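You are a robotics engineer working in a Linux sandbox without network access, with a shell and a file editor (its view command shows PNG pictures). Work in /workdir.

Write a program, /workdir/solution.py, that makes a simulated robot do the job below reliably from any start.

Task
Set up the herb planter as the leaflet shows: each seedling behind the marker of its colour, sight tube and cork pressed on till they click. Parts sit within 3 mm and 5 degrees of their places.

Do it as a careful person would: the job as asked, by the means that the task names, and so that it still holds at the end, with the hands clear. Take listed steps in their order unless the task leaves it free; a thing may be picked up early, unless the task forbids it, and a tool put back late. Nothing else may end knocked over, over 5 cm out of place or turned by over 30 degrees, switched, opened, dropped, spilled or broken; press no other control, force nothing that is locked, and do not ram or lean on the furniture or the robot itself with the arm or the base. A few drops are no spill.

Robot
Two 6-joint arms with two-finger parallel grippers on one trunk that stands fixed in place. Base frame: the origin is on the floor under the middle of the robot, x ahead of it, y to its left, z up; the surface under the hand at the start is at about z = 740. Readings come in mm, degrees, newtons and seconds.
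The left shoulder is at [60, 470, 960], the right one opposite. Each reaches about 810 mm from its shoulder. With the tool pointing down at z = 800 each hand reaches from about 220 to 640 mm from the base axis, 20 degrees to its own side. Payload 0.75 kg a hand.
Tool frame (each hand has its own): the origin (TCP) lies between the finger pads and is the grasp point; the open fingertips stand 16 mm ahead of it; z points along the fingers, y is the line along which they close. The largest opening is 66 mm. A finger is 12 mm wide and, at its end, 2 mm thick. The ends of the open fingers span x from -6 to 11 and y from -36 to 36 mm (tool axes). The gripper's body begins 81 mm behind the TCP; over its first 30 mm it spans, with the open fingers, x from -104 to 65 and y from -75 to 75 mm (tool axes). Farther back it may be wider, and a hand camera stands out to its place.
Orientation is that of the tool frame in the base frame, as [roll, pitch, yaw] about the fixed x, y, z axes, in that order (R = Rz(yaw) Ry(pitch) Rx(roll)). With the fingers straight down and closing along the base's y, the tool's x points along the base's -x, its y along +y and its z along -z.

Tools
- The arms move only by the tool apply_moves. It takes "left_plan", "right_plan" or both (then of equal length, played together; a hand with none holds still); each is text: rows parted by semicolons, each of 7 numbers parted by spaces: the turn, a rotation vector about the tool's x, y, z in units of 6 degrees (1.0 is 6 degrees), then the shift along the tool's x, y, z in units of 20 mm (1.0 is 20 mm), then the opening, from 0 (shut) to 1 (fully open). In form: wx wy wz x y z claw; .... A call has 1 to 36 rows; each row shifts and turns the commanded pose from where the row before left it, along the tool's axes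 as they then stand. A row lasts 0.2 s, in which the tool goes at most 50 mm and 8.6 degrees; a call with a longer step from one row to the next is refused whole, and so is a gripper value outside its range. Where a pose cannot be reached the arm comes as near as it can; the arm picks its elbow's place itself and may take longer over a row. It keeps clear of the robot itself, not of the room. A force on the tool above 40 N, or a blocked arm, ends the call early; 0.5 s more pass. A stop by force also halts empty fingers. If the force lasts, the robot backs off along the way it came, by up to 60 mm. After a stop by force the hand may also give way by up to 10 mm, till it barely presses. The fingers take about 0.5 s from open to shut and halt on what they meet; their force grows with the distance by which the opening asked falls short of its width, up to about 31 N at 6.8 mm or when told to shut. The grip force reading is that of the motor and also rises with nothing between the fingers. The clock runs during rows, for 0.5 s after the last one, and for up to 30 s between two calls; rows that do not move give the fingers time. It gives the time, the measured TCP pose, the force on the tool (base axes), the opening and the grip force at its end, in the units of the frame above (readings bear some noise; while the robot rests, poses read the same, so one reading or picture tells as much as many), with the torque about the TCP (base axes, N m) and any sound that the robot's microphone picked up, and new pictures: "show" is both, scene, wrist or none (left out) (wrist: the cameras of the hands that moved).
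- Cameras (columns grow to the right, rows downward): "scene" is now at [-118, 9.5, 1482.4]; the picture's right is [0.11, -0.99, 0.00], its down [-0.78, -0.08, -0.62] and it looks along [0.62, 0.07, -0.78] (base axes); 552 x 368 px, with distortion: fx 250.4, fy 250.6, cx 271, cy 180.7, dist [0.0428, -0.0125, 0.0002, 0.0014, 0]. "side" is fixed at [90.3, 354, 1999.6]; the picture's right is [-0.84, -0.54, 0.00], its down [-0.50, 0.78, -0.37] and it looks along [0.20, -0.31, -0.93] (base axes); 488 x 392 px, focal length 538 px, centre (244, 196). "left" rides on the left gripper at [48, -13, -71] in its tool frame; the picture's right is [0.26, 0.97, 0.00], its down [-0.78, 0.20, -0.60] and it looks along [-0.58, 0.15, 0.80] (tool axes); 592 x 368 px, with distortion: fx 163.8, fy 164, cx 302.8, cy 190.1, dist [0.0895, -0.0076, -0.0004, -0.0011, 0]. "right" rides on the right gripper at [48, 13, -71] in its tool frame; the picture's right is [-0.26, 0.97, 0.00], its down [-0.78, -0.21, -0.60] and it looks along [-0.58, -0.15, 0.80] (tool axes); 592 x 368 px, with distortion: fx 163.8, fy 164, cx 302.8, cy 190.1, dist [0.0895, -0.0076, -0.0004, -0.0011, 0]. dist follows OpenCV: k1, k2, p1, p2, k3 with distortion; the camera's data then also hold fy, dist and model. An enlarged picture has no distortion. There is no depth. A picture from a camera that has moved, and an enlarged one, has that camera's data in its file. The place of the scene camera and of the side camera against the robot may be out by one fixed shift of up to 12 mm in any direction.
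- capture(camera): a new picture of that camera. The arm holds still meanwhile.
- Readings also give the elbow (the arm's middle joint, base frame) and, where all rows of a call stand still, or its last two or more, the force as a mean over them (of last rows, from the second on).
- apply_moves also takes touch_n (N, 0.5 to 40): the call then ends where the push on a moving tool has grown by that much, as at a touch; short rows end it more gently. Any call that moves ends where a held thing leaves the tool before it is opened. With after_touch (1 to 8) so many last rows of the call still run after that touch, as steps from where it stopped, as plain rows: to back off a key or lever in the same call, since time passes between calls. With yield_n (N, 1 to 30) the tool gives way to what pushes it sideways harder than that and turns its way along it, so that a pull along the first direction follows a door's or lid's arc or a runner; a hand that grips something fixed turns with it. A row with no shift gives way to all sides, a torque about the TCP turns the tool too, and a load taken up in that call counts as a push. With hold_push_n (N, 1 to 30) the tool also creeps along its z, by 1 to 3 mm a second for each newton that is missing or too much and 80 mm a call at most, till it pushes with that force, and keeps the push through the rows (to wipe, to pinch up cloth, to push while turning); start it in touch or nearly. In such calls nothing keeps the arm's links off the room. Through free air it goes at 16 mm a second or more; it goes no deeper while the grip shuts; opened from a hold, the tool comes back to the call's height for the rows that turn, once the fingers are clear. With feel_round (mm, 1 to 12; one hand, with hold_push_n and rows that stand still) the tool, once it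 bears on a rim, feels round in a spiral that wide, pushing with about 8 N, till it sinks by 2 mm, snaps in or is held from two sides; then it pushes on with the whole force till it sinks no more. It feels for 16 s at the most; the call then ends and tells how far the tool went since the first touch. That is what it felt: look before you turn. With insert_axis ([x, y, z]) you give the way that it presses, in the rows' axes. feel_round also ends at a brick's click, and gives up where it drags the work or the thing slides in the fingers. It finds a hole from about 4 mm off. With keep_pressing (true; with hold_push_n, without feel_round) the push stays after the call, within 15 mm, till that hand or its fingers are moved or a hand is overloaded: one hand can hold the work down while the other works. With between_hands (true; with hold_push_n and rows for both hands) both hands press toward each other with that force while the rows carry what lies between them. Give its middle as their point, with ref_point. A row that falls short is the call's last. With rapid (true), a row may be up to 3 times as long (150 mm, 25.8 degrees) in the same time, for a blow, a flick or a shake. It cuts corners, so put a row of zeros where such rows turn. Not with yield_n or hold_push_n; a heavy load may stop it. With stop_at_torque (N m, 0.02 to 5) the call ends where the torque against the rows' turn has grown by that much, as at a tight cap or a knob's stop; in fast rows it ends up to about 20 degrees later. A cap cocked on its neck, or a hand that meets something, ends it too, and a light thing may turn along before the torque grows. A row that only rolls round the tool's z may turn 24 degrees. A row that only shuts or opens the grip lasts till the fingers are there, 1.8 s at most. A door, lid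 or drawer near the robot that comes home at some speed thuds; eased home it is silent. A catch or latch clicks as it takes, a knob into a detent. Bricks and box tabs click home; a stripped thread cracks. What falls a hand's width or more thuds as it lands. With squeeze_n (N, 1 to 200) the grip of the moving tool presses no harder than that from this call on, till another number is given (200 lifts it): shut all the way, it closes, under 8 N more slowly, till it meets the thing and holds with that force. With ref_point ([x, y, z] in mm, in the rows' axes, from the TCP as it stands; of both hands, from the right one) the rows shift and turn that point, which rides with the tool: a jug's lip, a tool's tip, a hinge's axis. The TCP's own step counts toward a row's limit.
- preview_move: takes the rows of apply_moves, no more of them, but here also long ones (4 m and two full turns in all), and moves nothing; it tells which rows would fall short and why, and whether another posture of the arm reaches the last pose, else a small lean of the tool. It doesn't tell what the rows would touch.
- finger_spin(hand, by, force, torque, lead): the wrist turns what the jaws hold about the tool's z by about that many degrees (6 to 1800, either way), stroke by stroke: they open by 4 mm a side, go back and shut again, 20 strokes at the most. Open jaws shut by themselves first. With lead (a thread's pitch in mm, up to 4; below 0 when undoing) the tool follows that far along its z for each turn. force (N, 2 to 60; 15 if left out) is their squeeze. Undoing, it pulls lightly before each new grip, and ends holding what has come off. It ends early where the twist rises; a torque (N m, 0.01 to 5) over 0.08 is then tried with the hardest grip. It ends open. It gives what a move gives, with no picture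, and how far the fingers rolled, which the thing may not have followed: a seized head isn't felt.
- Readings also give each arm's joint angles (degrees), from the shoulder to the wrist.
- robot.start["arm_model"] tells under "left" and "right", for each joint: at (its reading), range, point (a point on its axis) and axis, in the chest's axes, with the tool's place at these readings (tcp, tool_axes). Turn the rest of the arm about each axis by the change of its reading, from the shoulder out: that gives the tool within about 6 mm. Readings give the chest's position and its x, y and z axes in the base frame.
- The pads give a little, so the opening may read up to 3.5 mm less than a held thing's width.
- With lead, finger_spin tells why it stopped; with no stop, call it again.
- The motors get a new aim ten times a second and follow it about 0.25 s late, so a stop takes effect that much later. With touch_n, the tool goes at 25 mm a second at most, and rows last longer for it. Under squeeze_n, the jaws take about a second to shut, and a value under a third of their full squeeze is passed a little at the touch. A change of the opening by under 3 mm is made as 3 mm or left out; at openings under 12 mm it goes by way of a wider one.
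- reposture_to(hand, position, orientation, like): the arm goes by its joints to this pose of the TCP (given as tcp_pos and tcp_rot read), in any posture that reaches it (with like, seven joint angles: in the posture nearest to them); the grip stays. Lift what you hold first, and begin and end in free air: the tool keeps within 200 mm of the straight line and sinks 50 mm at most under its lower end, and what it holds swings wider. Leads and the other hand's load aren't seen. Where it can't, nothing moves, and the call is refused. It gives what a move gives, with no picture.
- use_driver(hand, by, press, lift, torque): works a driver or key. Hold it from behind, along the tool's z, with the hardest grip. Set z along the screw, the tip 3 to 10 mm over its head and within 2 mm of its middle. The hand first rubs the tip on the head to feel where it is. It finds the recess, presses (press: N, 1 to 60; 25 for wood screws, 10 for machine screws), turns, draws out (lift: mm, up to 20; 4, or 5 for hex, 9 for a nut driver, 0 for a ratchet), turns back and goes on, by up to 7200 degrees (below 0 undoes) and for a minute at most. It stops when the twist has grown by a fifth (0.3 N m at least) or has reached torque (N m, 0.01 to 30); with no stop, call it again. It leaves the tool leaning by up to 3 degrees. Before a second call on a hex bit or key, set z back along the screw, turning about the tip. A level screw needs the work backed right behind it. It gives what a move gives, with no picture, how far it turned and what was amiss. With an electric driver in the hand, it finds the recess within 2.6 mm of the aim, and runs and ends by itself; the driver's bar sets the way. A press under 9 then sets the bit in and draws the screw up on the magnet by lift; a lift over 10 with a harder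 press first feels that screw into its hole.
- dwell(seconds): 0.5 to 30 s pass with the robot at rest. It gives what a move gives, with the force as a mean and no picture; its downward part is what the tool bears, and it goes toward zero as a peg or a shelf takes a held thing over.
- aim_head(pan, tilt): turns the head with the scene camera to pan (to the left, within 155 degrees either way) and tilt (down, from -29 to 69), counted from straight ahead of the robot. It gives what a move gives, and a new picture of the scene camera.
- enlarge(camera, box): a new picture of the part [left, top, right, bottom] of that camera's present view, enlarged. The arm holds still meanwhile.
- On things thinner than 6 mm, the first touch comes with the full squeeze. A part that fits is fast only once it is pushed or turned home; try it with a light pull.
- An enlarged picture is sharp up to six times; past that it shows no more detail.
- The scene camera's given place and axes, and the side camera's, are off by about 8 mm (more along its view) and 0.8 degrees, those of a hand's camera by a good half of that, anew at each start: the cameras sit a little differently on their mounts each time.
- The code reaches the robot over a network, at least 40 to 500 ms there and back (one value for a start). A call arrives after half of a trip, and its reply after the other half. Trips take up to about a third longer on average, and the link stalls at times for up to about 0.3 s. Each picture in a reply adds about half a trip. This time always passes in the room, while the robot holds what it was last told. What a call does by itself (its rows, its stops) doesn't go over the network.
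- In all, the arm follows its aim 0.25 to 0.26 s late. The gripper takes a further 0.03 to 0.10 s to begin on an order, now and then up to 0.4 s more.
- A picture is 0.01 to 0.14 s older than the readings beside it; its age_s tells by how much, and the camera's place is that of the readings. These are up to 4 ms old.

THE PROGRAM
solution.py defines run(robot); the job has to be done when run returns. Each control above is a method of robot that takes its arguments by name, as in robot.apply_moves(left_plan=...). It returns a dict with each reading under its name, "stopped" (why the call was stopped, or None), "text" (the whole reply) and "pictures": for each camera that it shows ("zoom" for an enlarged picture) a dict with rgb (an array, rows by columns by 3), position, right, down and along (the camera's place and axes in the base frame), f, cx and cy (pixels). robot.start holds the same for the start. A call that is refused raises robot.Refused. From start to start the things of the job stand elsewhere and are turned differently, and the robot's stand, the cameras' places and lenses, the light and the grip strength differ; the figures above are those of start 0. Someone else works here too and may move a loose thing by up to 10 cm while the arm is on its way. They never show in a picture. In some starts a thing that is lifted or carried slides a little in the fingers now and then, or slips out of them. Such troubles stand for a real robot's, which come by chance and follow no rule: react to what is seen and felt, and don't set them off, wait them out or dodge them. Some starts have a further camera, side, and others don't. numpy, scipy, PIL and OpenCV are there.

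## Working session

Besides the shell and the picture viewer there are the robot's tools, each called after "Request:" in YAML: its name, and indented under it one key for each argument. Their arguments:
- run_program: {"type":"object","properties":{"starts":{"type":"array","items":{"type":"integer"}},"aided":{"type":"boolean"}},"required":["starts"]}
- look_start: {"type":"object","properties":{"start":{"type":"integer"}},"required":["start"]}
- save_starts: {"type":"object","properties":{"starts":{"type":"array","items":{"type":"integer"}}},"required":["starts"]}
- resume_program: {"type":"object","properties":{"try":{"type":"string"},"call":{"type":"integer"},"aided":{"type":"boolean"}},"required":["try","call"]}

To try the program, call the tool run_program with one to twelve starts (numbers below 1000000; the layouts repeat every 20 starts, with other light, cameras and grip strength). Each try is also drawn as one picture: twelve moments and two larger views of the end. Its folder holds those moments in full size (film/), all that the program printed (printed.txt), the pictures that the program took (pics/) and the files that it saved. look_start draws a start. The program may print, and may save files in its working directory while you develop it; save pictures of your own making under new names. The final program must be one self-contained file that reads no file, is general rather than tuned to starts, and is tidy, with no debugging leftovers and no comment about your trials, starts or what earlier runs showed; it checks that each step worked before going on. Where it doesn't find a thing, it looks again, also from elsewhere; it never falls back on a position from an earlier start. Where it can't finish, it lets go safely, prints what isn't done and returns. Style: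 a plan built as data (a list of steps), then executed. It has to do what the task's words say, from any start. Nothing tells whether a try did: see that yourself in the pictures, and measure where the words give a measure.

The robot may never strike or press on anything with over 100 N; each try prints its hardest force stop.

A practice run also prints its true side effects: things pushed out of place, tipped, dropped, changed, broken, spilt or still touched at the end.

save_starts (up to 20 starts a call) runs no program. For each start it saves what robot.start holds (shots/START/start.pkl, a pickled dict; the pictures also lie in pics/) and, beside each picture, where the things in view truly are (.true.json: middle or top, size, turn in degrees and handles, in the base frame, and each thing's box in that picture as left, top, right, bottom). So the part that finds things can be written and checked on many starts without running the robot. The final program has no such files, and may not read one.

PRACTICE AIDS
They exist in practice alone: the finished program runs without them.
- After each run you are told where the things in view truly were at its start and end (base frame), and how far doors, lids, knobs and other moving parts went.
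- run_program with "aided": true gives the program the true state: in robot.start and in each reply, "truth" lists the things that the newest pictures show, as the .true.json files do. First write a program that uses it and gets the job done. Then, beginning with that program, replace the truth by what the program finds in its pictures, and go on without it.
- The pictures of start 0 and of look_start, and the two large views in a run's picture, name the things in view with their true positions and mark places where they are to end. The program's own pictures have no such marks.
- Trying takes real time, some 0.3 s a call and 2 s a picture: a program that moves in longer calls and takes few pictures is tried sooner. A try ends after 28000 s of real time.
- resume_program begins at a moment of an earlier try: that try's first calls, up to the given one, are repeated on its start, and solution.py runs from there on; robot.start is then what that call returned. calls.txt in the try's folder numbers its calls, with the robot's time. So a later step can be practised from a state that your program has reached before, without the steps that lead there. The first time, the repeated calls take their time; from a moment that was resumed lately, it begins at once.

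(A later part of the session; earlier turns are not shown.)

View /workdir/dev/o.png

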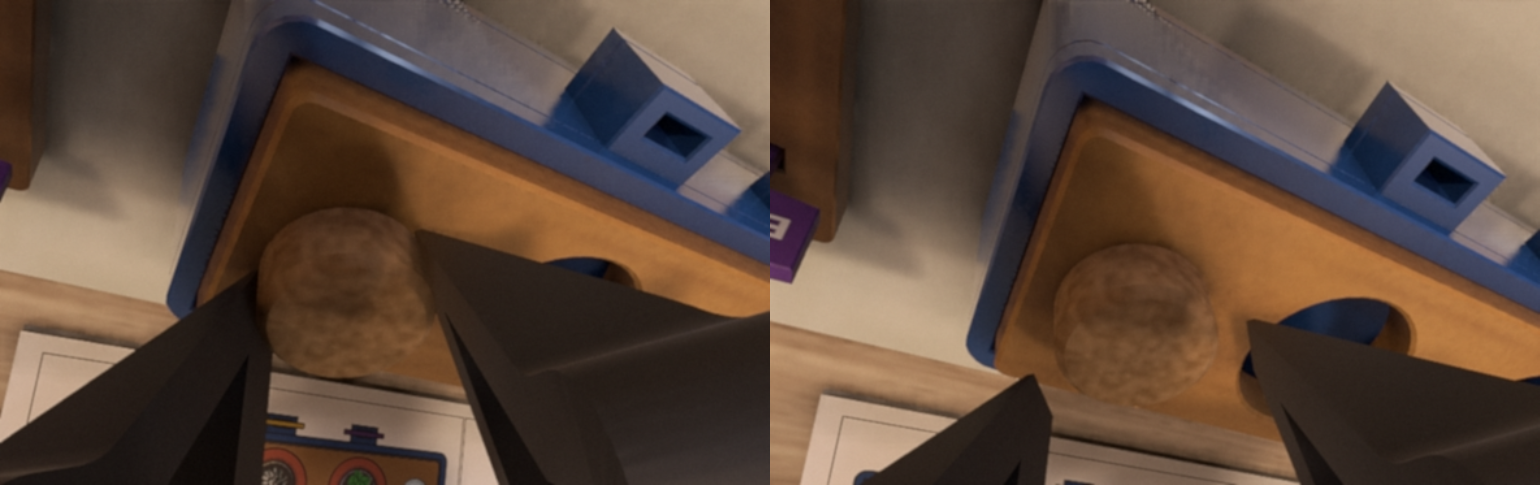

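```bash
cd /workdir; ls; ls src dev; wc -l src/*.py; cat src/10_base.py src/20_shapes.py src/25_kit.py
```

```text
dev
pics
runs
shots
solution.py
src
start0
dev:
D.pkl
ba.py
build.sh
exp1.py
exp2.py
exp3.py
exp4.py
exp5.py
exp6.py
exp_head.py
finger.pkl
lg
lib.py
model0.py
o.png
opt.json
poses.pkl
show.py
t1.py
t10.py
t11.py
t12.py
t13.py
t14.py
t15.py
t16.py
t17.py
t2.py
t20.py
t21.py
t22.py
t23.py
t24.py
t25.py
t26.py
t3.py
t4.py
t5.py
t6.py
t7.py
t8.py
t9.py
util.py
wrap.py

src:
10_base.py
20_shapes.py
25_kit.py
30_vision.py
40_chain.py
45_bench.py
50_hand.py
55_reach.py
60_job.py
   82 src/10_base.py
  156 src/20_shapes.py
  158 src/25_kit.py
  360 src/30_vision.py
   62 src/40_chain.py
  172 src/45_bench.py
  226 src/50_hand.py
  176 src/55_reach.py
  187 src/60_job.py
 1579 total
"""Sets up the herb planter: float, deck, sight tube, cork, pots, seedlings and markers.

The head camera maps the kit by fitting models of the parts to the edges in its pictures. Each
hand is then steered by its own camera, which sees the held part and its place at once.
Lengths are in mm, angles in degrees unless a name says otherwise, poses are 4 x 4 matrices.
"""
from dataclasses import dataclass, replace
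from itertools import product

import cv2
import numpy as np
from scipy.spatial import ConvexHull
from scipy.spatial.transform import Rotation

UP = np.array([0.0, 0.0, 1.0])


class Trouble(Exception):
    """A step did not go as planned."""


# ---------------------------------------------------------------------------------- poses

def turn(vector):
    """The rotation matrix of a rotation vector."""
    return cv2.Rodrigues(np.radians(np.asarray(vector, float)))[0]


def turn_of(matrix):
    """The rotation vector of a rotation matrix."""
    return np.degrees(Rotation.from_matrix(matrix).as_rotvec())


def pose(place=(0, 0, 0), axes=None):
    out = np.eye(4)
    out[:3, 3] = place
    if axes is not None:
        out[:3, :3] = axes
    return out


def upright(place, yaw=0.0):
    return pose(place, turn([0, 0, yaw]))


def inverse(frame):
    return np.linalg.inv(frame)


def carry(frame, points):
    return np.asarray(points, float) @ frame[:3, :3].T + frame[:3, 3]


def nudged(frame, step):
    """The frame shifted by step[:3] and turned about its own origin by step[3:], in outer axes."""
    return pose(frame[:3, 3] + step[:3], turn(step[3:]) @ frame[:3, :3])


def step_between(start, end):
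    return np.r_[end[:3, 3] - start[:3, 3], turn_of(end[:3, :3] @ start[:3, :3].T)]


def raised(frame, height):
    return pose(frame[:3, 3] + height * UP, frame[:3, :3])


def yaw_of(frame):
    return np.degrees(np.arctan2(frame[1, 0] - frame[0, 1], frame[0, 0] + frame[1, 1]))


def lean_of(frame):
    return np.degrees(np.arccos(np.clip(frame[2, 2], -1, 1)))


def norm(vector):
    return float(np.linalg.norm(vector))


def unit(vectors):
    return vectors / np.maximum(np.linalg.norm(vectors, axis=-1, keepdims=True), 1e-9)


# ---------------------------------------------------------------------------------- shapes

COLOURS = {
    'board': (205, 180, 155), 'blue': (52, 78, 128), 'bamboo': (196, 128, 64),
    'clay': (200, 86, 58), 'walnut': (135, 84, 50), 'cork': (205, 148, 92),
    'red': (225, 48, 40), 'white': (225, 200, 185), 'glass': (150, 150, 148),
    'purple': (100, 44, 105), 'yellow': (200, 148, 30), 'orange': (205, 80, 26),
    'soil': (84, 60, 48), 'table': (205, 160, 122), 'unknown': (128, 128, 128),
}
STUFF = {name: index for index, name in enumerate(COLOURS)}


def tones(rgb):
    """Logarithmic colour, in which light and colour cast are mere offsets."""
    return np.log(np.asarray(rgb, np.float32) + 12.0)


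def tint(tone):
    return tone - tone.mean(axis=-1, keepdims=True)


TONES = tones(list(COLOURS.values()))
GLOSS = np.array([name in ('blue', 'purple', 'yellow', 'orange', 'red') for name in COLOURS])


class Shape:
    """The surfaces of a thing, to trace rays and gaps, and the edges that pictures show of it."""

    def __init__(self):
        self.bands, self.blocks, self.limbs, self.curves = [], [], [], []
        self.corners = np.zeros((0, 3))

    def lathe(self, stuff, profile, rings=(), limbs=(), at=(0, 0)):
        """A turned surface; rings and limbs number the profile's points and spans that show."""
        for index, ((r0, z0), (r1, z1)) in enumerate(zip(profile, profile[1:])):
            self.bands.append((*at, r0, z0, r1, z1, STUFF[stuff]))
            if index in limbs:
                self.limbs.append((*at, r0, z0, r1, z1))
        for index in rings:
            self.ring(*profile[index], at)
        radius, heights = max(r for r, _ in profile), [z for _, z in profile]
        self._extend([at[0] - radius, at[1] - radius, min(heights)],
                     [at[0] + radius, at[1] + radius, max(heights)])
        return self

    def hull(self, stuff, points, holes=()):
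        """A convex solid, with upright holes (x, y, radius) through it."""
        planes = np.unique(np.round(ConvexHull(points).equations, 6), axis=0)
        self.blocks.append((planes, STUFF[stuff], holes))
        self._extend(*points)
        return self

    def box(self, stuff, xs, ys, zs, holes=()):
        return self.hull(stuff, [(x, y, z) for x in xs for y in ys for z in zs], holes)

    def ring(self, radius, height, at=(0, 0)):
        angle = np.linspace(0, 2 * np.pi, max(24, int(radius * 8)), endpoint=False)
        cos, sin = np.cos(angle), np.sin(angle)
        self.curves.append((np.c_[at[0] + radius * cos, at[1] + radius * sin, 0 * cos + height],
                            np.c_[-sin, cos, 0 * cos]))
        return self

    def line(self, start, end, trim=0.7):
        self.curves.append(self._line(start, end, trim))
        return self

    def frame(self, xs, ys, height, trim=0.7):
        """The four edges of a level rectangle."""
        for x in xs:
            self.line((x, ys[0], height), (x, ys[1], height), trim)
        for y in ys:
            self.line((xs[0], y, height), (xs[1], y, height), trim)
        return self

    @staticmethod
    def _line(start, end, trim):
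        start, end = np.array(start, float), np.array(end, float)
        length, way = norm(end - start), unit(end - start)
        run = np.linspace(trim, length - trim, max(3, int(length / 0.8)))
        return start + run[:, None] * way, np.tile(way, (len(run), 1))

    def _extend(self, *points):
        self.corners = np.vstack([self.corners, points])
        self.low, self.high = self.corners.min(axis=0), self.corners.max(axis=0)

    def edges(self, eye):
        """Points and tangents of each edge, with the outlines of round faces as seen from eye."""
        curves = list(self.curves)
        for x, y, r0, z0, r1, z1 in self.limbs:
            reach = max(np.hypot(eye[0] - x, eye[1] - y), 1e-6)
            cos = (r0 + (r1 - r0) * (eye[2] - z0) / (z1 - z0)) / reach
            for sign in (1, -1) if abs(cos) < 0.97 else ():
                angle = np.arctan2(eye[1] - y, eye[0] - x) + sign * np.arccos(cos)
                curves.append(self._line(*[(x + r * np.cos(angle), y + r * np.sin(angle), z)
                                           for r, z in ((r0, z0), (r1, z1))], 0.7))
        return curves

    def cloud(self):
        """Some points of the shape's edges."""
        return np.vstack([points[::8] for points, _ in self.curves])

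    def clearance(self, points):
        """A lower bound of each point's distance from the shape, with its hollows filled."""
        gaps = [(points @ planes[:, :3].T + planes[:, 3]).max(axis=1)
                for planes, _, _ in self.blocks]
        for x, y, r0, z0, r1, z1, _ in self.bands:
            gaps.append(np.maximum(np.hypot(points[:, 0] - x, points[:, 1] - y) - max(r0, r1),
                                   np.abs(points[:, 2] - (z0 + z1) / 2) - abs(z1 - z0) / 2))
        return np.min(gaps, axis=0)

    def trace(self, eye, rays):
        """For each unit ray from eye: the distance to the first surface, its stuff and normal."""
        depth, stuff = np.full(len(rays), np.inf), np.full(len(rays), -1)
        normal = np.zeros((len(rays), 3))
        rays = np.where(np.abs(rays) < 1e-9, 1e-9, rays)
        ends = np.stack([(self.low - 0.1 - eye) / rays, (self.high + 0.1 - eye) / rays])
        near = np.flatnonzero(ends.max(axis=0).min(axis=1) > ends.min(axis=0).max(axis=1).clip(0))
        if not len(near):
            return depth, stuff, normal
        rays = rays[near]

        def hit(t, valid, kind, facing):
            valid = valid & (t > 0) & (t < depth[near])
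            depth[near[valid]], stuff[near[valid]] = t[valid], kind
            normal[near[valid]] = np.broadcast_to(facing, rays.shape)[valid]

        for x, y, r0, z0, r1, z1, kind in self.bands:
            flat = eye[:2] - (x, y)
            if z0 == z1:
                t = (z0 - eye[2]) / rays[:, 2]
                radius = np.linalg.norm(flat + t[:, None] * rays[:, :2], axis=1)
                hit(t, (radius - r0) * (radius - r1) <= 0, kind, UP)
                continue
            slope = (r1 - r0) / (z1 - z0)
            r_eye, r_ray = r0 + slope * (eye[2] - z0), slope * rays[:, 2]
            a = (rays[:, :2] ** 2).sum(axis=1) - r_ray ** 2 + 1e-12
            b = rays[:, :2] @ flat - r_eye * r_ray
            square = b * b - a * (flat @ flat - r_eye ** 2)
            for sign in (1, -1):
                t = (sign * np.sqrt(square.clip(0)) - b) / a
                z = eye[2] + t * rays[:, 2]
                out = np.c_[unit(flat + t[:, None] * rays[:, :2]), 0 * t - slope]
                hit(t, (square > 0) & ((z - z0) * (z - z1) <= 0), kind, unit(out))
        for planes, kind, holes in self.blocks:
            slant = rays @ planes[:, :3].T + 1e-12
            t = -(planes[:, :3] @ eye + planes[:, 3]) / slant
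            entries = np.where(slant < 0, t, -np.inf)
            entry = entries.max(axis=1)
            valid = entry < np.where(slant > 0, t, np.inf).min(axis=1)
            for x, y, radius in holes:
                valid &= np.linalg.norm(eye[:2] + entry[:, None] * rays[:, :2] - (x, y),
                                        axis=1) > radius
            hit(entry, valid, kind, planes[entries.argmax(axis=1), :3])
        return depth, stuff, normal


# ---------------------------------------------------------------------------------- the kit

TABLE = 740.0
BOARD = np.array([170.0, 235.0, 12.0])
PITCH = 70.0
WELL, FILLER, POCKET = (0.0, 125.0), (0.0, -123.3), -44.6
HERBS = {'basil': ('purple', 77), 'chives': ('yellow', 90), 'parsley': ('orange', 70)}


def board_shape():
    """The potting board, with the rack for the markers and the stand for the float."""
    xs, ys, rack = (-BOARD[0], BOARD[0]), (-BOARD[1], BOARD[1]), ((-60, 120), (-223, -187.3))
    shape = Shape().box('board', xs, ys, (-BOARD[2], 0)).frame(xs, ys, 0, 12)
    shape.box('walnut', *rack, (0, 16)).frame(*rack, 16, 4).frame(*rack, 0, 4)
    return shape.lathe('walnut', [(17.8, 0), (17.8, 12.3), (11.3, 12.3), (11.3, 0)], (0, 1, 2),
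                       at=(-40, 200))


def trough_shape():
    shape = Shape().box('blue', (-31, 31), (-146, 146), (0, 4))
    for sign in (1, -1):
        shape.box('blue', (sign * 30.7, sign * 36.8), (-150, 150), (0, 51))
        shape.box('blue', (-35, 35), (sign * 146, sign * 152), (0, 51))
        shape.box('blue', (sign * 26.6, sign * 30.7), (-146, 146), (0, 44))
        shape.box('blue', (-31, 31), (sign * 141.3, sign * 146), (0, 44))
    for height in (0, 51):
        shape.frame((-36.8, 36.8), (-152, 152), height, 8)
    shape.frame((-30.7, 30.7), (-146, 146), 51).frame((-26.6, 26.6), (-141.3, 141.3), 44)
    shape.lathe('blue', [(13.5, 4), (13.5, 30.7), (12, 30.7), (12, 4)], (1, 2), at=WELL)
    for y in (PITCH, 0, -PITCH):
        sides, heights = (y - 11.8, y + 11.8), (22.6, 45.8)
        shape.box('blue', (-50.8, -47.3), sides, heights).box('blue', (-41.9, -36.8), sides, heights)
        shape.frame((-47.3, -41.9), (y - 6.7, y + 6.7), 45.8)
        for side, height in zip(sides, heights):
            shape.box('blue', (-47.3, -41.9), (side, y + 6.7 * np.sign(side - y)), heights)
            shape.line((-50.8, side, 45.8), (-36.8, side, 45.8))
            shape.line((-50.8, sides[0], height), (-50.8, sides[1], height))
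    return shape


def deck_shape():
    holes = [(0, y, 21.6) for y in (PITCH, 0, -PITCH)] + [(*FILLER, 11.75)]
    shape = Shape().box('bamboo', (-30, 30), (-145, 145), (0, 15), holes)
    for height in (0, 15):
        shape.frame((-30, 30), (-145, 145), height, 4)
    for x, y, radius in holes:
        shape.lathe('bamboo', [(radius, 0), (radius, 15)], (0, 1), at=(x, y))
    return shape.lathe('bamboo', [(8.4, 15), (8.4, 21), (7.5, 23), (5.6, 23), (5.6, 0)], (1, 3),
                       at=WELL)


def float_shape():
    shape = Shape().lathe('white', [(0, 0), (10, 0), (10, 17), (3.8, 20)], (2,), (1,))
    return shape.lathe('red', [(3.8, 20), (3.8, 63), (2.5, 65.3), (0, 66)], (0,), (0,))


def tube_shape():
    return Shape().lathe('glass', [(12.7, 0), (12.7, 44), (11, 45), (0, 45)], (0, 1), (0,))


def cork_shape():
    return Shape().lathe('cork', [(0, 0), (10.2, 0.3), (11.8, 12.5), (16, 12.5), (16, 24),
                                  (15, 25.7), (0, 26)], (1, 3, 5), (1, 3))


def pot_shape():
    return Shape().lathe('clay', [(0, 0), (18.2, 0.3), (21, 26.3), (26, 26.3), (26, 38),
                                  (17.2, 37.6), (15, 4), (0, 4)], (1, 3, 4, 5), (1, 3))


def seedling_shape(colour, height):
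    shape = Shape().lathe(colour, [(0, 0), (14.1, 0), (16.1, 20), (16.6, 50), (15.2, 50)],
                          (1, 3, 4), (1, 2))
    shape.lathe('soil', [(15.2, 50), (15.2, 49), (0, 49)])
    return shape.lathe('unknown', [(6, 50), (16, 65), (16, height), (0, height)])


def marker_shape(colour):
    shape = Shape().box(colour, (-2, 2), (-18, 18), (31.8, 54))
    shape.box(colour, (-2, 2), (-6, 6), (0, 31.8))
    outline = [(-6, 0), (-6, 31.8), (-18, 31.8), (-18, 54), (18, 54), (18, 31.8), (6, 31.8), (6, 0)]
    for x in (-2, 2):
        for start, end in zip(outline, outline[1:]):
            shape.line((x, *start), (x, *end))
    return shape


ANY_WAY = tuple(range(-90, 91, 10))


@dataclass(eq=False)
class Kind:
    """A sort of part and how to hold it.

    The fingertips reach down to the height low, and lean by tilt at the most. Each grip is (y,
    headings, width): where along the part, how the hand may be turned and how wide the part is.
    """
    shape: Shape
    low: float = 0.0
    grips: tuple = ()
    squeeze: float = 14.0
    tilt: int = 45
    sockets: tuple = ()
    colour: str = None

    @property
    def round(self):
        return bool(self.grips) and self.grips[0][1] is ANY_WAY


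KINDS = {
    'trough': Kind(trough_shape()),
    'board': Kind(board_shape()),
    'deck': Kind(deck_shape(), 8.5, ((PITCH / 2, (0,), 28), (-PITCH / 2, (0,), 28),
                                     (118, (0,), 54), (-118, (0,), 54)), 200, 30),
    'pot': Kind(pot_shape(), 29.5, ((0, ANY_WAY, 52),)),
    **{f'{herb} seedling': Kind(seedling_shape(colour, height), 38.5, ((0, ANY_WAY, 33),),
                                colour=colour) for herb, (colour, height) in HERBS.items()},
    **{f'{herb} marker': Kind(marker_shape(colour), 37, ((0, range(-15, 16, 5), 36),), tilt=70,
                              sockets=((-40, -205), (30, -205), (100, -205)), colour=colour)
       for herb, (colour, _) in HERBS.items()},
    'float': Kind(float_shape(), 50, ((0, ANY_WAY, 7),), sockets=((-40, 200),)),
    'tube': Kind(tube_shape(), 22, ((0, ANY_WAY, 26),), 200),
    'cork': Kind(cork_shape(), 16, ((0, ANY_WAY, 32),), 200),
}


@dataclass(eq=False)
class Step:
    """One part of the leaflet: a part of this kind goes to the place at, in the frame of base.

    It enters its place sink above its seat, and is clear of the base clear above it. It has to be
    aimed within play. sights are points of the base to look at, where the part hides its place.
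    """
    name: str
    kind: str
    base: str
    at: tuple
    sink: float
    clear: float
    play: float = 1.0
    clicks: bool = False
    sights: tuple = ()


ROW = (('basil', PITCH), ('chives', 0.0), ('parsley', -PITCH))
PLAN = [
    Step('float', 'float', 'trough', (*WELL, 7), sink=24, clear=44),
    Step('deck', 'deck', 'trough', (0, 0, 44), sink=7, clear=30, play=0.4,
         sights=((-40, PITCH, 50), (-40, -PITCH, 50))),
    Step('sight tube', 'tube', 'deck', (*WELL, 16), sink=7, clear=14, play=0.6, clicks=True),
    Step('cork', 'cork', 'deck', (*FILLER, 4), sink=11, clear=11, play=0.6, clicks=True),
    *[Step(f'{herb} pot', 'pot', 'deck', (0, y, -10.5), sink=25.5, clear=26) for herb, y in ROW],
    *[Step(f'{herb} seedling', f'{herb} seedling', f'{herb} pot', (0, 0, 4), sink=34, clear=34)
      for herb, _ in sorted(ROW, key=lambda entry: HERBS[entry[0]][1])],
    *[Step(f'{herb} marker', f'{herb} marker', 'trough', (POCKET, y, 26), sink=20, clear=20,
           play=0.3) for herb, y in ROW],
]
```

```bash
cd /workdir; cat src/30_vision.py
```

```text
# ---------------------------------------------------------------------------------- vision

class View:
    """One picture with its lens. mount is the camera's pose in the frame that bears it."""

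    def __init__(self, picture, mount=None):
        self.rgb = np.asarray(picture['rgb'])[:, :, :3].astype(np.float32)
        self.size = np.array(self.rgb.shape[1::-1])
        self.focal = np.array([picture['f'], picture.get('fy') or picture['f']], float)
        self.centre = np.array([picture['cx'], picture['cy']], float) - 0.5
        self.dist = np.zeros(5) if picture.get('dist') is None else np.array(picture['dist'], float)
        left, _, right = np.linalg.svd(np.c_[picture['right'], picture['down'], picture['along']])
        self.given = pose(picture['position'], left @ right)
        self.mount = np.eye(4) if mount is None else mount

    def project(self, points):
        points = carry(inverse(self.mount), points)
        depth = np.maximum(points[..., 2], 1e-3)
        x, y = points[..., 0] / depth, points[..., 1] / depth
        k1, k2, p1, p2, k3 = self.dist
        rr = np.minimum(x * x + y * y, 5.0)
        gain = 1 + rr * (k1 + rr * (k2 + rr * k3))
        bent = np.stack([x * gain + 2 * p1 * x * y + p2 * (rr + 2 * x * x),
                         y * gain + p1 * (rr + 2 * y * y) + 2 * p2 * x * y], axis=-1)
        return bent * self.focal + self.centre

    def slopes(self, points):
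        """How the pixels of points move with the points: an array of 2 x 3 matrices."""
        pixels = self.project(points)
        return np.stack([(self.project(points + 0.01 * way) - pixels) / 0.01
                         for way in np.eye(3)], axis=-1)

    def shows(self, points, margin=4.0):
        pixels = self.project(points)
        return ((pixels > margin) & (pixels < self.size - 1 - margin)).all(axis=-1) \
            & (unit(points - self.mount[:3, 3]) @ self.mount[:3, 2] > 0.4)

    def sample(self, pixels, image=None):
        """The picture's values at an array of pixels (rows by columns by 2)."""
        pixels, image = pixels.astype(np.float32), self.rgb if image is None else image
        return np.hstack([cv2.remap(image, part, None, cv2.INTER_LINEAR,
                                    borderMode=cv2.BORDER_REPLICATE)
                          for part in np.array_split(pixels, pixels.shape[1] // 30000 + 1, 1)])


class Body:
    """A shape in a fit. Its pose is in the world, or in the bearer's frame if it rides along.

    slack holds how far the pose may be off (3 shifts, 3 turns about the pivot); a body without
    it is fixed. A body that is not used only hides others.
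    """

    def __init__(self, shape, frame, slack=None, rides=False, used=True, pivot=(0, 0, 0)):
        self.shape, self.pose, self.pivot = shape, frame, pose(pivot)
        self.start = frame @ self.pivot
        self.slack = None if slack is None else np.array(slack, float)
        self.rides, self.used = rides, used
        self.seen, self.support, self.spread = 0, 0.0, np.full(6, np.inf)

    def before(self, bearer):
        return self.pose if self.rides else inverse(bearer) @ self.pose

    def nudge(self, step):
        self.pose = nudged(self.pose @ self.pivot, step) @ inverse(self.pivot)


def trace(bodies, bearer, eye, rays, ground):
    """The distance, stuff and normal of what each ray meets first, in the bearer's frame."""
    depth, stuff = np.full(len(rays), np.inf), np.full(len(rays), STUFF[ground])
    normal = np.zeros((len(rays), 3))
    for body in bodies:
        frame = body.before(bearer)
        t, kind, facing = body.shape.trace(carry(inverse(frame), eye), rays @ frame[:3, :3])
        first = t < depth
        depth[first], stuff[first] = t[first], kind[first]
        normal[first] = facing[first] @ frame[:3, :3].T
    return depth, stuff, normal * -np.sign((normal * rays).sum(axis=1, keepdims=True))


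def likeness(got, sides, leeway):
    """How well the tints on the two sides of edges agree with the stuffs expected there."""
    wanted = tint(TONES[sides])[:, :, None]
    sheen = tint(TONES[STUFF['board']]) - wanted
    share = (((got - wanted) * sheen).sum(axis=-1, keepdims=True)
             / ((sheen ** 2).sum(axis=-1, keepdims=True) + 1e-3)).clip(-0.5, 0.75)
    wanted = wanted + GLOSS[sides][:, :, None, None] * share * sheen
    change = wanted[1] - wanted[0]
    error = np.linalg.norm(got[1] - got[0] - change, axis=-1)
    return np.exp(-0.5 * (error / (0.13 + 0.4 * np.linalg.norm(change, axis=-1))) ** 2
                  - 0.5 * ((got - wanted) ** 2).sum(axis=(0, 3)) / leeway ** 2)


class Probes:
    """The visible edge points of the bodies in one view, and the colour steps found across them."""

    SPACING = 3.0
    CHOICES = 4

    def __init__(self, view, bearer, bodies, ground='table'):
        self.view, eye = view, view.mount[:3, 3]
        rows = [np.zeros((0, 11))]
        for index, body in enumerate(bodies):
            frame = body.before(bearer)
            curves = body.shape.edges(carry(inverse(frame), eye)) if body.used else []
            if not curves:
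                continue
            local, tangent = (np.vstack(part) for part in zip(*curves))
            number = np.repeat(np.arange(len(curves)), [len(curve[0]) for curve in curves])
            points = carry(frame, local)
            steps = np.linalg.norm(np.diff(view.project(points), axis=0, prepend=0), axis=1)
            run = np.cumsum(steps.clip(0, self.SPACING)) // self.SPACING
            keep = view.shows(points) & (np.diff(run, prepend=-1) > 0)
            rows.append(np.c_[local, points, tangent @ frame[:3, :3].T,
                              0 * number + index, number][keep])
        rows = np.vstack(rows)
        points, tangent = rows[:, 3:6], rows[:, 6:9]
        length = np.linalg.norm(points - eye, axis=1)
        across = unit(np.cross(points - eye, tangent))
        slopes = view.slopes(points)
        normal = unit(np.einsum('nij,nj->ni', slopes, tangent))[:, ::-1] * (1, -1)
        gain = np.einsum('ni,nij,nj->n', normal, slopes, across)
        normal *= np.sign(gain)[:, None]
        pixel_wide = across / np.maximum(np.abs(gain), 1e-3)[:, None]
        offsets = (0, -1.3, 1.3, -4, 4)
        rays = unit(np.vstack([points - eye + k * pixel_wide for k in offsets]))
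        depth, stuff, facing = (part.reshape(len(offsets), len(rows), *part.shape[1:])
                                for part in trace(bodies, bearer, eye, rays, ground))
        front = depth < length - 1.5
        keep = ~front[0] | (~(front[1] & front[2]) & (np.abs(depth[0] - length) < 6))
        keep &= (stuff != STUFF['unknown']).all(axis=0)
        keep &= (stuff[1] != stuff[2]) | ((facing[1] * facing[2]).sum(axis=1) < 0.8) \
            | (np.abs(np.minimum(depth[1], 1e4) - np.minimum(depth[2], 1e4)) > 12)
        self.local, self.curve = rows[keep, :3], rows[keep, 10].astype(int)
        self.body, self.sides = rows[keep, 9].astype(int), stuff[1:3, keep]
        self.normal, self.pixel = normal[keep], view.project(points[keep])
        self.gain = np.abs(gain[keep])
        self.found, self.merit = np.zeros((2, len(self.pixel), self.CHOICES))

    def search(self, reach):
        """Finds the colour steps within reach pixels, and rates them by the colours expected."""
        if not len(self.pixel):
            return
        run = np.arange(-reach - 3.5, reach + 3.6, 0.5)
        line = self.pixel[:, None] + run[:, None] * self.normal[:, None]
        along = self.normal[:, None, ::-1] * (1, -1)
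        rgb = sum(self.view.sample(line + k * along) for k in (-1.2, 0, 1.2)) / 3
        rgb = cv2.GaussianBlur(rgb, (7, 1), 1.0)
        tone = tones(rgb)
        merit = likeness(tint(np.stack([tone[:, 1:-9], tone[:, 9:-1]])), self.sides, 0.4)
        strength = np.linalg.norm(tone[:, 6:-4] - tone[:, 4:-6], axis=-1)
        merit *= strength ** 2 / (strength ** 2 + 0.09 ** 2)
        rise = np.linalg.norm(rgb[:, 6:-4] - rgb[:, 4:-6], axis=-1)
        low, peak, high = rise[:, :-2], rise[:, 1:-1], rise[:, 2:]
        merit = merit[:, 1:-1] * ((peak >= low) & (peak > high))
        place = run[6:-6] + 0.25 * (high - low) / np.maximum(2 * peak - low - high, 1e-6)
        best = np.argsort(-merit, axis=1)[:, :self.CHOICES]
        self.merit = np.take_along_axis(merit, best, axis=1)
        self.found = np.where(self.merit > 0, np.take_along_axis(place, best, axis=1), 0.0)

    def match(self, moved, blur, some=slice(None)):
        """Each probe's way to its likeliest step and its trust, were the model moved so far."""
        miss = self.found[some] - moved[..., None]
        weight = self.merit[some] * np.exp(-0.5 * (miss / blur) ** 2)
        total = weight.sum(axis=-1)
        return (weight * miss).sum(axis=-1) / (total + 1e-9), total / (total + 0.15)

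    def weights(self, trust, scale):
        """The probes' weights. Those on one edge share its errors, so they count as few."""
        edge = self.body * 1000 + self.curve
        shared = np.bincount(edge, trust)[edge] / 2.5
        return trust / (0.2 * scale + shared * ((0.15 * self.gain) ** 2 + (0.15 * scale) ** 2))

    def slopes(self, bearer, bodies, loose):
        """How the probes move across their edges with each unknown, and how far they have moved."""
        rows = np.zeros((len(self.pixel), 6 + 6 * len(loose)))
        outer, points = np.zeros((2, len(self.pixel), 3))
        for index in np.unique(self.body):
            mine = self.body == index
            outer[mine] = carry(bodies[index].pose, self.local[mine])
            points[mine] = carry(bodies[index].before(bearer), self.local[mine])
        moved = ((self.view.project(points) - self.pixel) * self.normal).sum(axis=1)
        pulls = np.einsum('ni,nij->nj', self.normal, self.view.slopes(points))
        for index in np.unique(self.body):
            body, mine = bodies[index], self.body == index
            pull = pulls[mine] if body.rides else pulls[mine] @ bearer[:3, :3].T

            def about(frame):
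                return np.c_[pull, np.radians(np.cross(outer[mine] - frame[:3, 3], pull))]

            if not body.rides:
                rows[mine, :6] = -about(bearer)
            if body.slack is not None:
                column = 6 + 6 * loose.index(body)
                rows[mine, column:column + 6] = about(body.pose @ body.pivot)
        return rows, moved

    def best_guess(self, rows, moved, slack, reach):
        """The step of six unknowns, among random ones within their slack, that most edges favour."""
        some = np.flatnonzero(rows.any(axis=1))
        some = some[::len(some) // 300 + 1]
        random, best = np.random.default_rng(0), np.zeros(6)
        for width in (1.2, 0.5, 0.25) if len(some) else ():
            steps = best + np.vstack([np.zeros(6), random.normal(size=(700, 6))]) * slack * width
            blur = max(1.2, reach * width / 7)
            trust = self.match(moved[some] + steps @ rows[some].T, blur, some)[1]
            cost = ((steps / np.maximum(slack, 1e-3)) ** 2).sum(axis=1)
            best = steps[np.argmax(trust.mean(axis=1) - 0.002 * cost)]
        return best


def fit(views, bearer, slack, bodies, reaches):
    """Fits the pose of the cameras' bearer, and of the loose bodies, to the views.

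    reaches are the search ranges of the rounds, in pixels of the first view. Returns the pose
    and its covariance; each body gets its pose, spread and share of edges found.
    """
    start = bearer
    loose = [body for body in bodies if body.slack is not None]
    slacks = np.array([slack] + [body.slack for body in loose], float)
    prior = 1 / np.maximum(slacks.ravel(), 1e-3) ** 2
    scales = [min(view.focal[0] / views[0].focal[0], 3.0) for view in views]
    for reach in reaches:
        probes = [Probes(view, bearer, bodies) for view in (views if reach < 7 else views[:1])]
        for probe, scale in zip(probes, scales):
            probe.search(np.ceil(reach * scale))
        for index in range(len(slacks)) if reach == reaches[0] and reach >= 7 else ():
            if slacks[index].max() > 1:
                rows, moved = probes[0].slopes(bearer, bodies, loose)
                step = probes[0].best_guess(rows[:, 6 * index:6 * index + 6], moved,
                                            slacks[index], reach)
                if index:
                    loose[index - 1].nudge(step)
                else:
                    bearer = nudged(bearer, step)
        for blur in np.geomspace(min(reach / 2.5, 3.0), max(reach / 12, 0.7), 4):
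            matrix = np.diag(prior)
            vector = prior * np.concatenate([step_between(bearer, start)] + [
                step_between(body.pose @ body.pivot, body.start) for body in loose])
            tally = np.zeros((len(bodies), 2))
            for probe, scale in zip(probes, scales):
                rows, moved = probe.slopes(bearer, bodies, loose)
                miss, trust = probe.match(moved, blur * np.sqrt(scale))
                weight = probe.weights(trust, scale)
                matrix += rows.T @ (rows * weight[:, None])
                vector += rows.T @ (miss * weight)
                np.add.at(tally, probe.body, np.c_[np.ones(len(trust)), trust > 0.45])
            step = np.linalg.solve(matrix, vector).reshape(-1, 6)
            bearer = nudged(bearer, step[0])
            for body, change in zip(loose, step[1:]):
                body.nudge(change)
    doubt = np.linalg.inv(matrix)
    for body, (seen, found) in zip(bodies, tally):
        body.seen, body.support = int(seen), found / max(seen, 1)
    for body, row in zip(loose, np.sqrt(np.diag(doubt)).reshape(-1, 6)[1:]):
        body.spread = row
    return bearer, doubt[:6, :6]


def support_of(bodies):
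    """The share of all the bodies' edges that the last fit found."""
    return sum(body.seen * body.support for body in bodies) \
        / max(sum(body.seen for body in bodies), 30)


def scan(view, camera, shape, attitudes, places, step):
    """Poses of a shape, best first, whose outline shows the right colours in the view.

    Each of the attitudes (poses about the origin) is tried at each of the places, step mm apart.
    """
    middle, found = places.mean(axis=0), []
    wide = 0.8 * step * view.focal[0] / norm(middle - camera[:3, 3])
    tints = tint(tones(cv2.GaussianBlur(view.rgb, (0, 0), 0.4 * wide)))
    for attitude in attitudes:
        probes = Probes(view, camera, [Body(shape, pose(middle) @ attitude)], 'board')
        outline = np.flatnonzero(probes.sides[0] != probes.sides[1])
        spots = places
        for count, kept in ((9, len(places) // 30 + 40), (60, 40)) if len(outline) else ():
            some = outline[np.linspace(0, len(outline) - 1, count).astype(int)]
            pixels = view.project(carry(inverse(camera),
                                        carry(attitude, probes.local[some])[:, None] + spots))
            got = np.stack([view.sample(pixels + k * probes.normal[some, None], tints)
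                            for k in (-wide, wide)])
            contrast = ((got[1] - got[0]) ** 2).sum(axis=-1)
            score = (likeness(got, probes.sides[:, some], 0.25)
                     * contrast / (contrast + 0.05 ** 2)).mean(axis=0)
            order = np.argsort(-score)[:kept]
            spots, score = spots[order], score[order]
        found += [(value, pose(spot) @ attitude) for value, spot in zip(score, spots)]
    return sorted(found, key=lambda entry: -entry[0])


# The straight edges of a finger's outline, with y counted from its tip's inner face.
FINGER_EDGES = [((-4.0, 0.4, 12.7), (-23.9, 5.9, -43.4), 24),
                ((7.3, 3.8, 13.8), (12.6, 14.2, -11.0), 14),
                ((-0.9, 0.1, 16.0), (5.0, 0.1, 16.0), 5)]


def finger_points(points, gap):
    """Points of one finger, as they lie on each of the two at this opening."""
    return [(np.asarray(points, float) + (0, gap / 2, 0)) * (1, sign, 1) for sign in (1, -1)]


def find_mount(given, shots):
    """The hand camera's pose in the tool frame, from the dark outline of the fingers.

    Each shot is a view and the fingers' opening in it. Also returns how sharp the outline is.
    """
    line = np.vstack([np.linspace(a, b, count) for a, b, count in FINGER_EDGES])
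    ahead = np.vstack([np.tile(np.subtract(b, a), (count, 1)) for a, b, count in FINGER_EDGES])
    brights = [cv2.GaussianBlur(view.rgb.max(axis=2), (0, 0), 0.8) for view, _ in shots]

    def outline(step, offset=0.0):
        pixels = []
        for view, gap in shots:
            view.mount = nudged(given, step)
            pixels.append(view.project(np.vstack(finger_points(line + offset, gap))))
        return np.array(pixels)

    def across(pixels, run):
        return np.array([view.sample(points[:, None] + run[:, None] * normal[:, None], bright)
                         for (view, _), bright, points, normal
                         in zip(shots, brights, pixels, normals)])

    step = np.zeros(6)
    normals = unit(outline(step, 0.01 * ahead) - outline(step))[..., ::-1] * (1, -1)
    normals *= np.sign(((outline(step) - outline(step, (6, 3, -5) - line)) * normals).sum(
        axis=-1, keepdims=True))
    shifts, score = np.mgrid[-16:16.1:1.0, -12:12.1:1.0, -18:18.1:1.5].reshape(3, -1).T, 0
    for (view, gap), bright, normal in zip(shots, brights, normals):
        pixels = view.project(np.vstack(finger_points(line, gap)) - shifts[:, None])
        outside, inside = (tones(view.sample(pixels + k * normal, bright)) for k in (3, -3))
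        score = score + (outside - inside).clip(-0.3, 0.5).mean(axis=1)
    step[:3] = shifts[score.argmax()]
    prior = 1 / np.array([7, 7, 7, 0.35, 0.35, 0.35]) ** 2
    for reach in (6, 4, 3, 3, 3):
        pixels, run = outline(step), np.arange(-reach, reach + 0.01, 0.25)
        level = across(pixels, run).reshape(-1, len(run))
        rise = (level[:, 4:] - level[:, :-4]) * np.exp(-0.5 * (run[2:-2] / reach) ** 2)
        miss = run[2:-2][rise.argmax(axis=1)]
        weight = (rise.max(axis=1) / 15).clip(0, 1) / (1 + (miss * 5 / reach) ** 2)
        rows = np.array([((outline(step + 0.01 * way) - pixels) * normals).sum(axis=-1).ravel()
                         for way in np.eye(6)]).T / 0.01
        step = step + np.linalg.solve(
            rows.T @ (rows * weight[:, None]) / len(shots) + np.diag(prior),
            rows.T @ (miss * weight) / len(shots) - prior * step)
    return nudged(given, step), np.percentile(weight.reshape(-1, len(line)).mean(axis=0), 25)


def finger_masks(gap):
    """Rough solids round the fingers, which hide what lies behind them."""
    blade = [(x, y, 16.5) for x in (-3.3, 7.4) for y in (-0.2, 3.2)] \
        + [(x, y, -50) for x in (-27, 19) for y in (6.0, 30)]
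    bulge = [(x, y, z) for x, z in ((8, -34), (28, -48), (28, -58), (-28, -80), (15, -80))
             for y in (5.5, 35 - 0.4 * abs(x))]
    shape = Shape()
    for points in finger_points(blade, gap) + finger_points(bulge, gap):
        shape.hull('unknown', points)
    return Body(shape, np.eye(4), rides=True, used=False)
```

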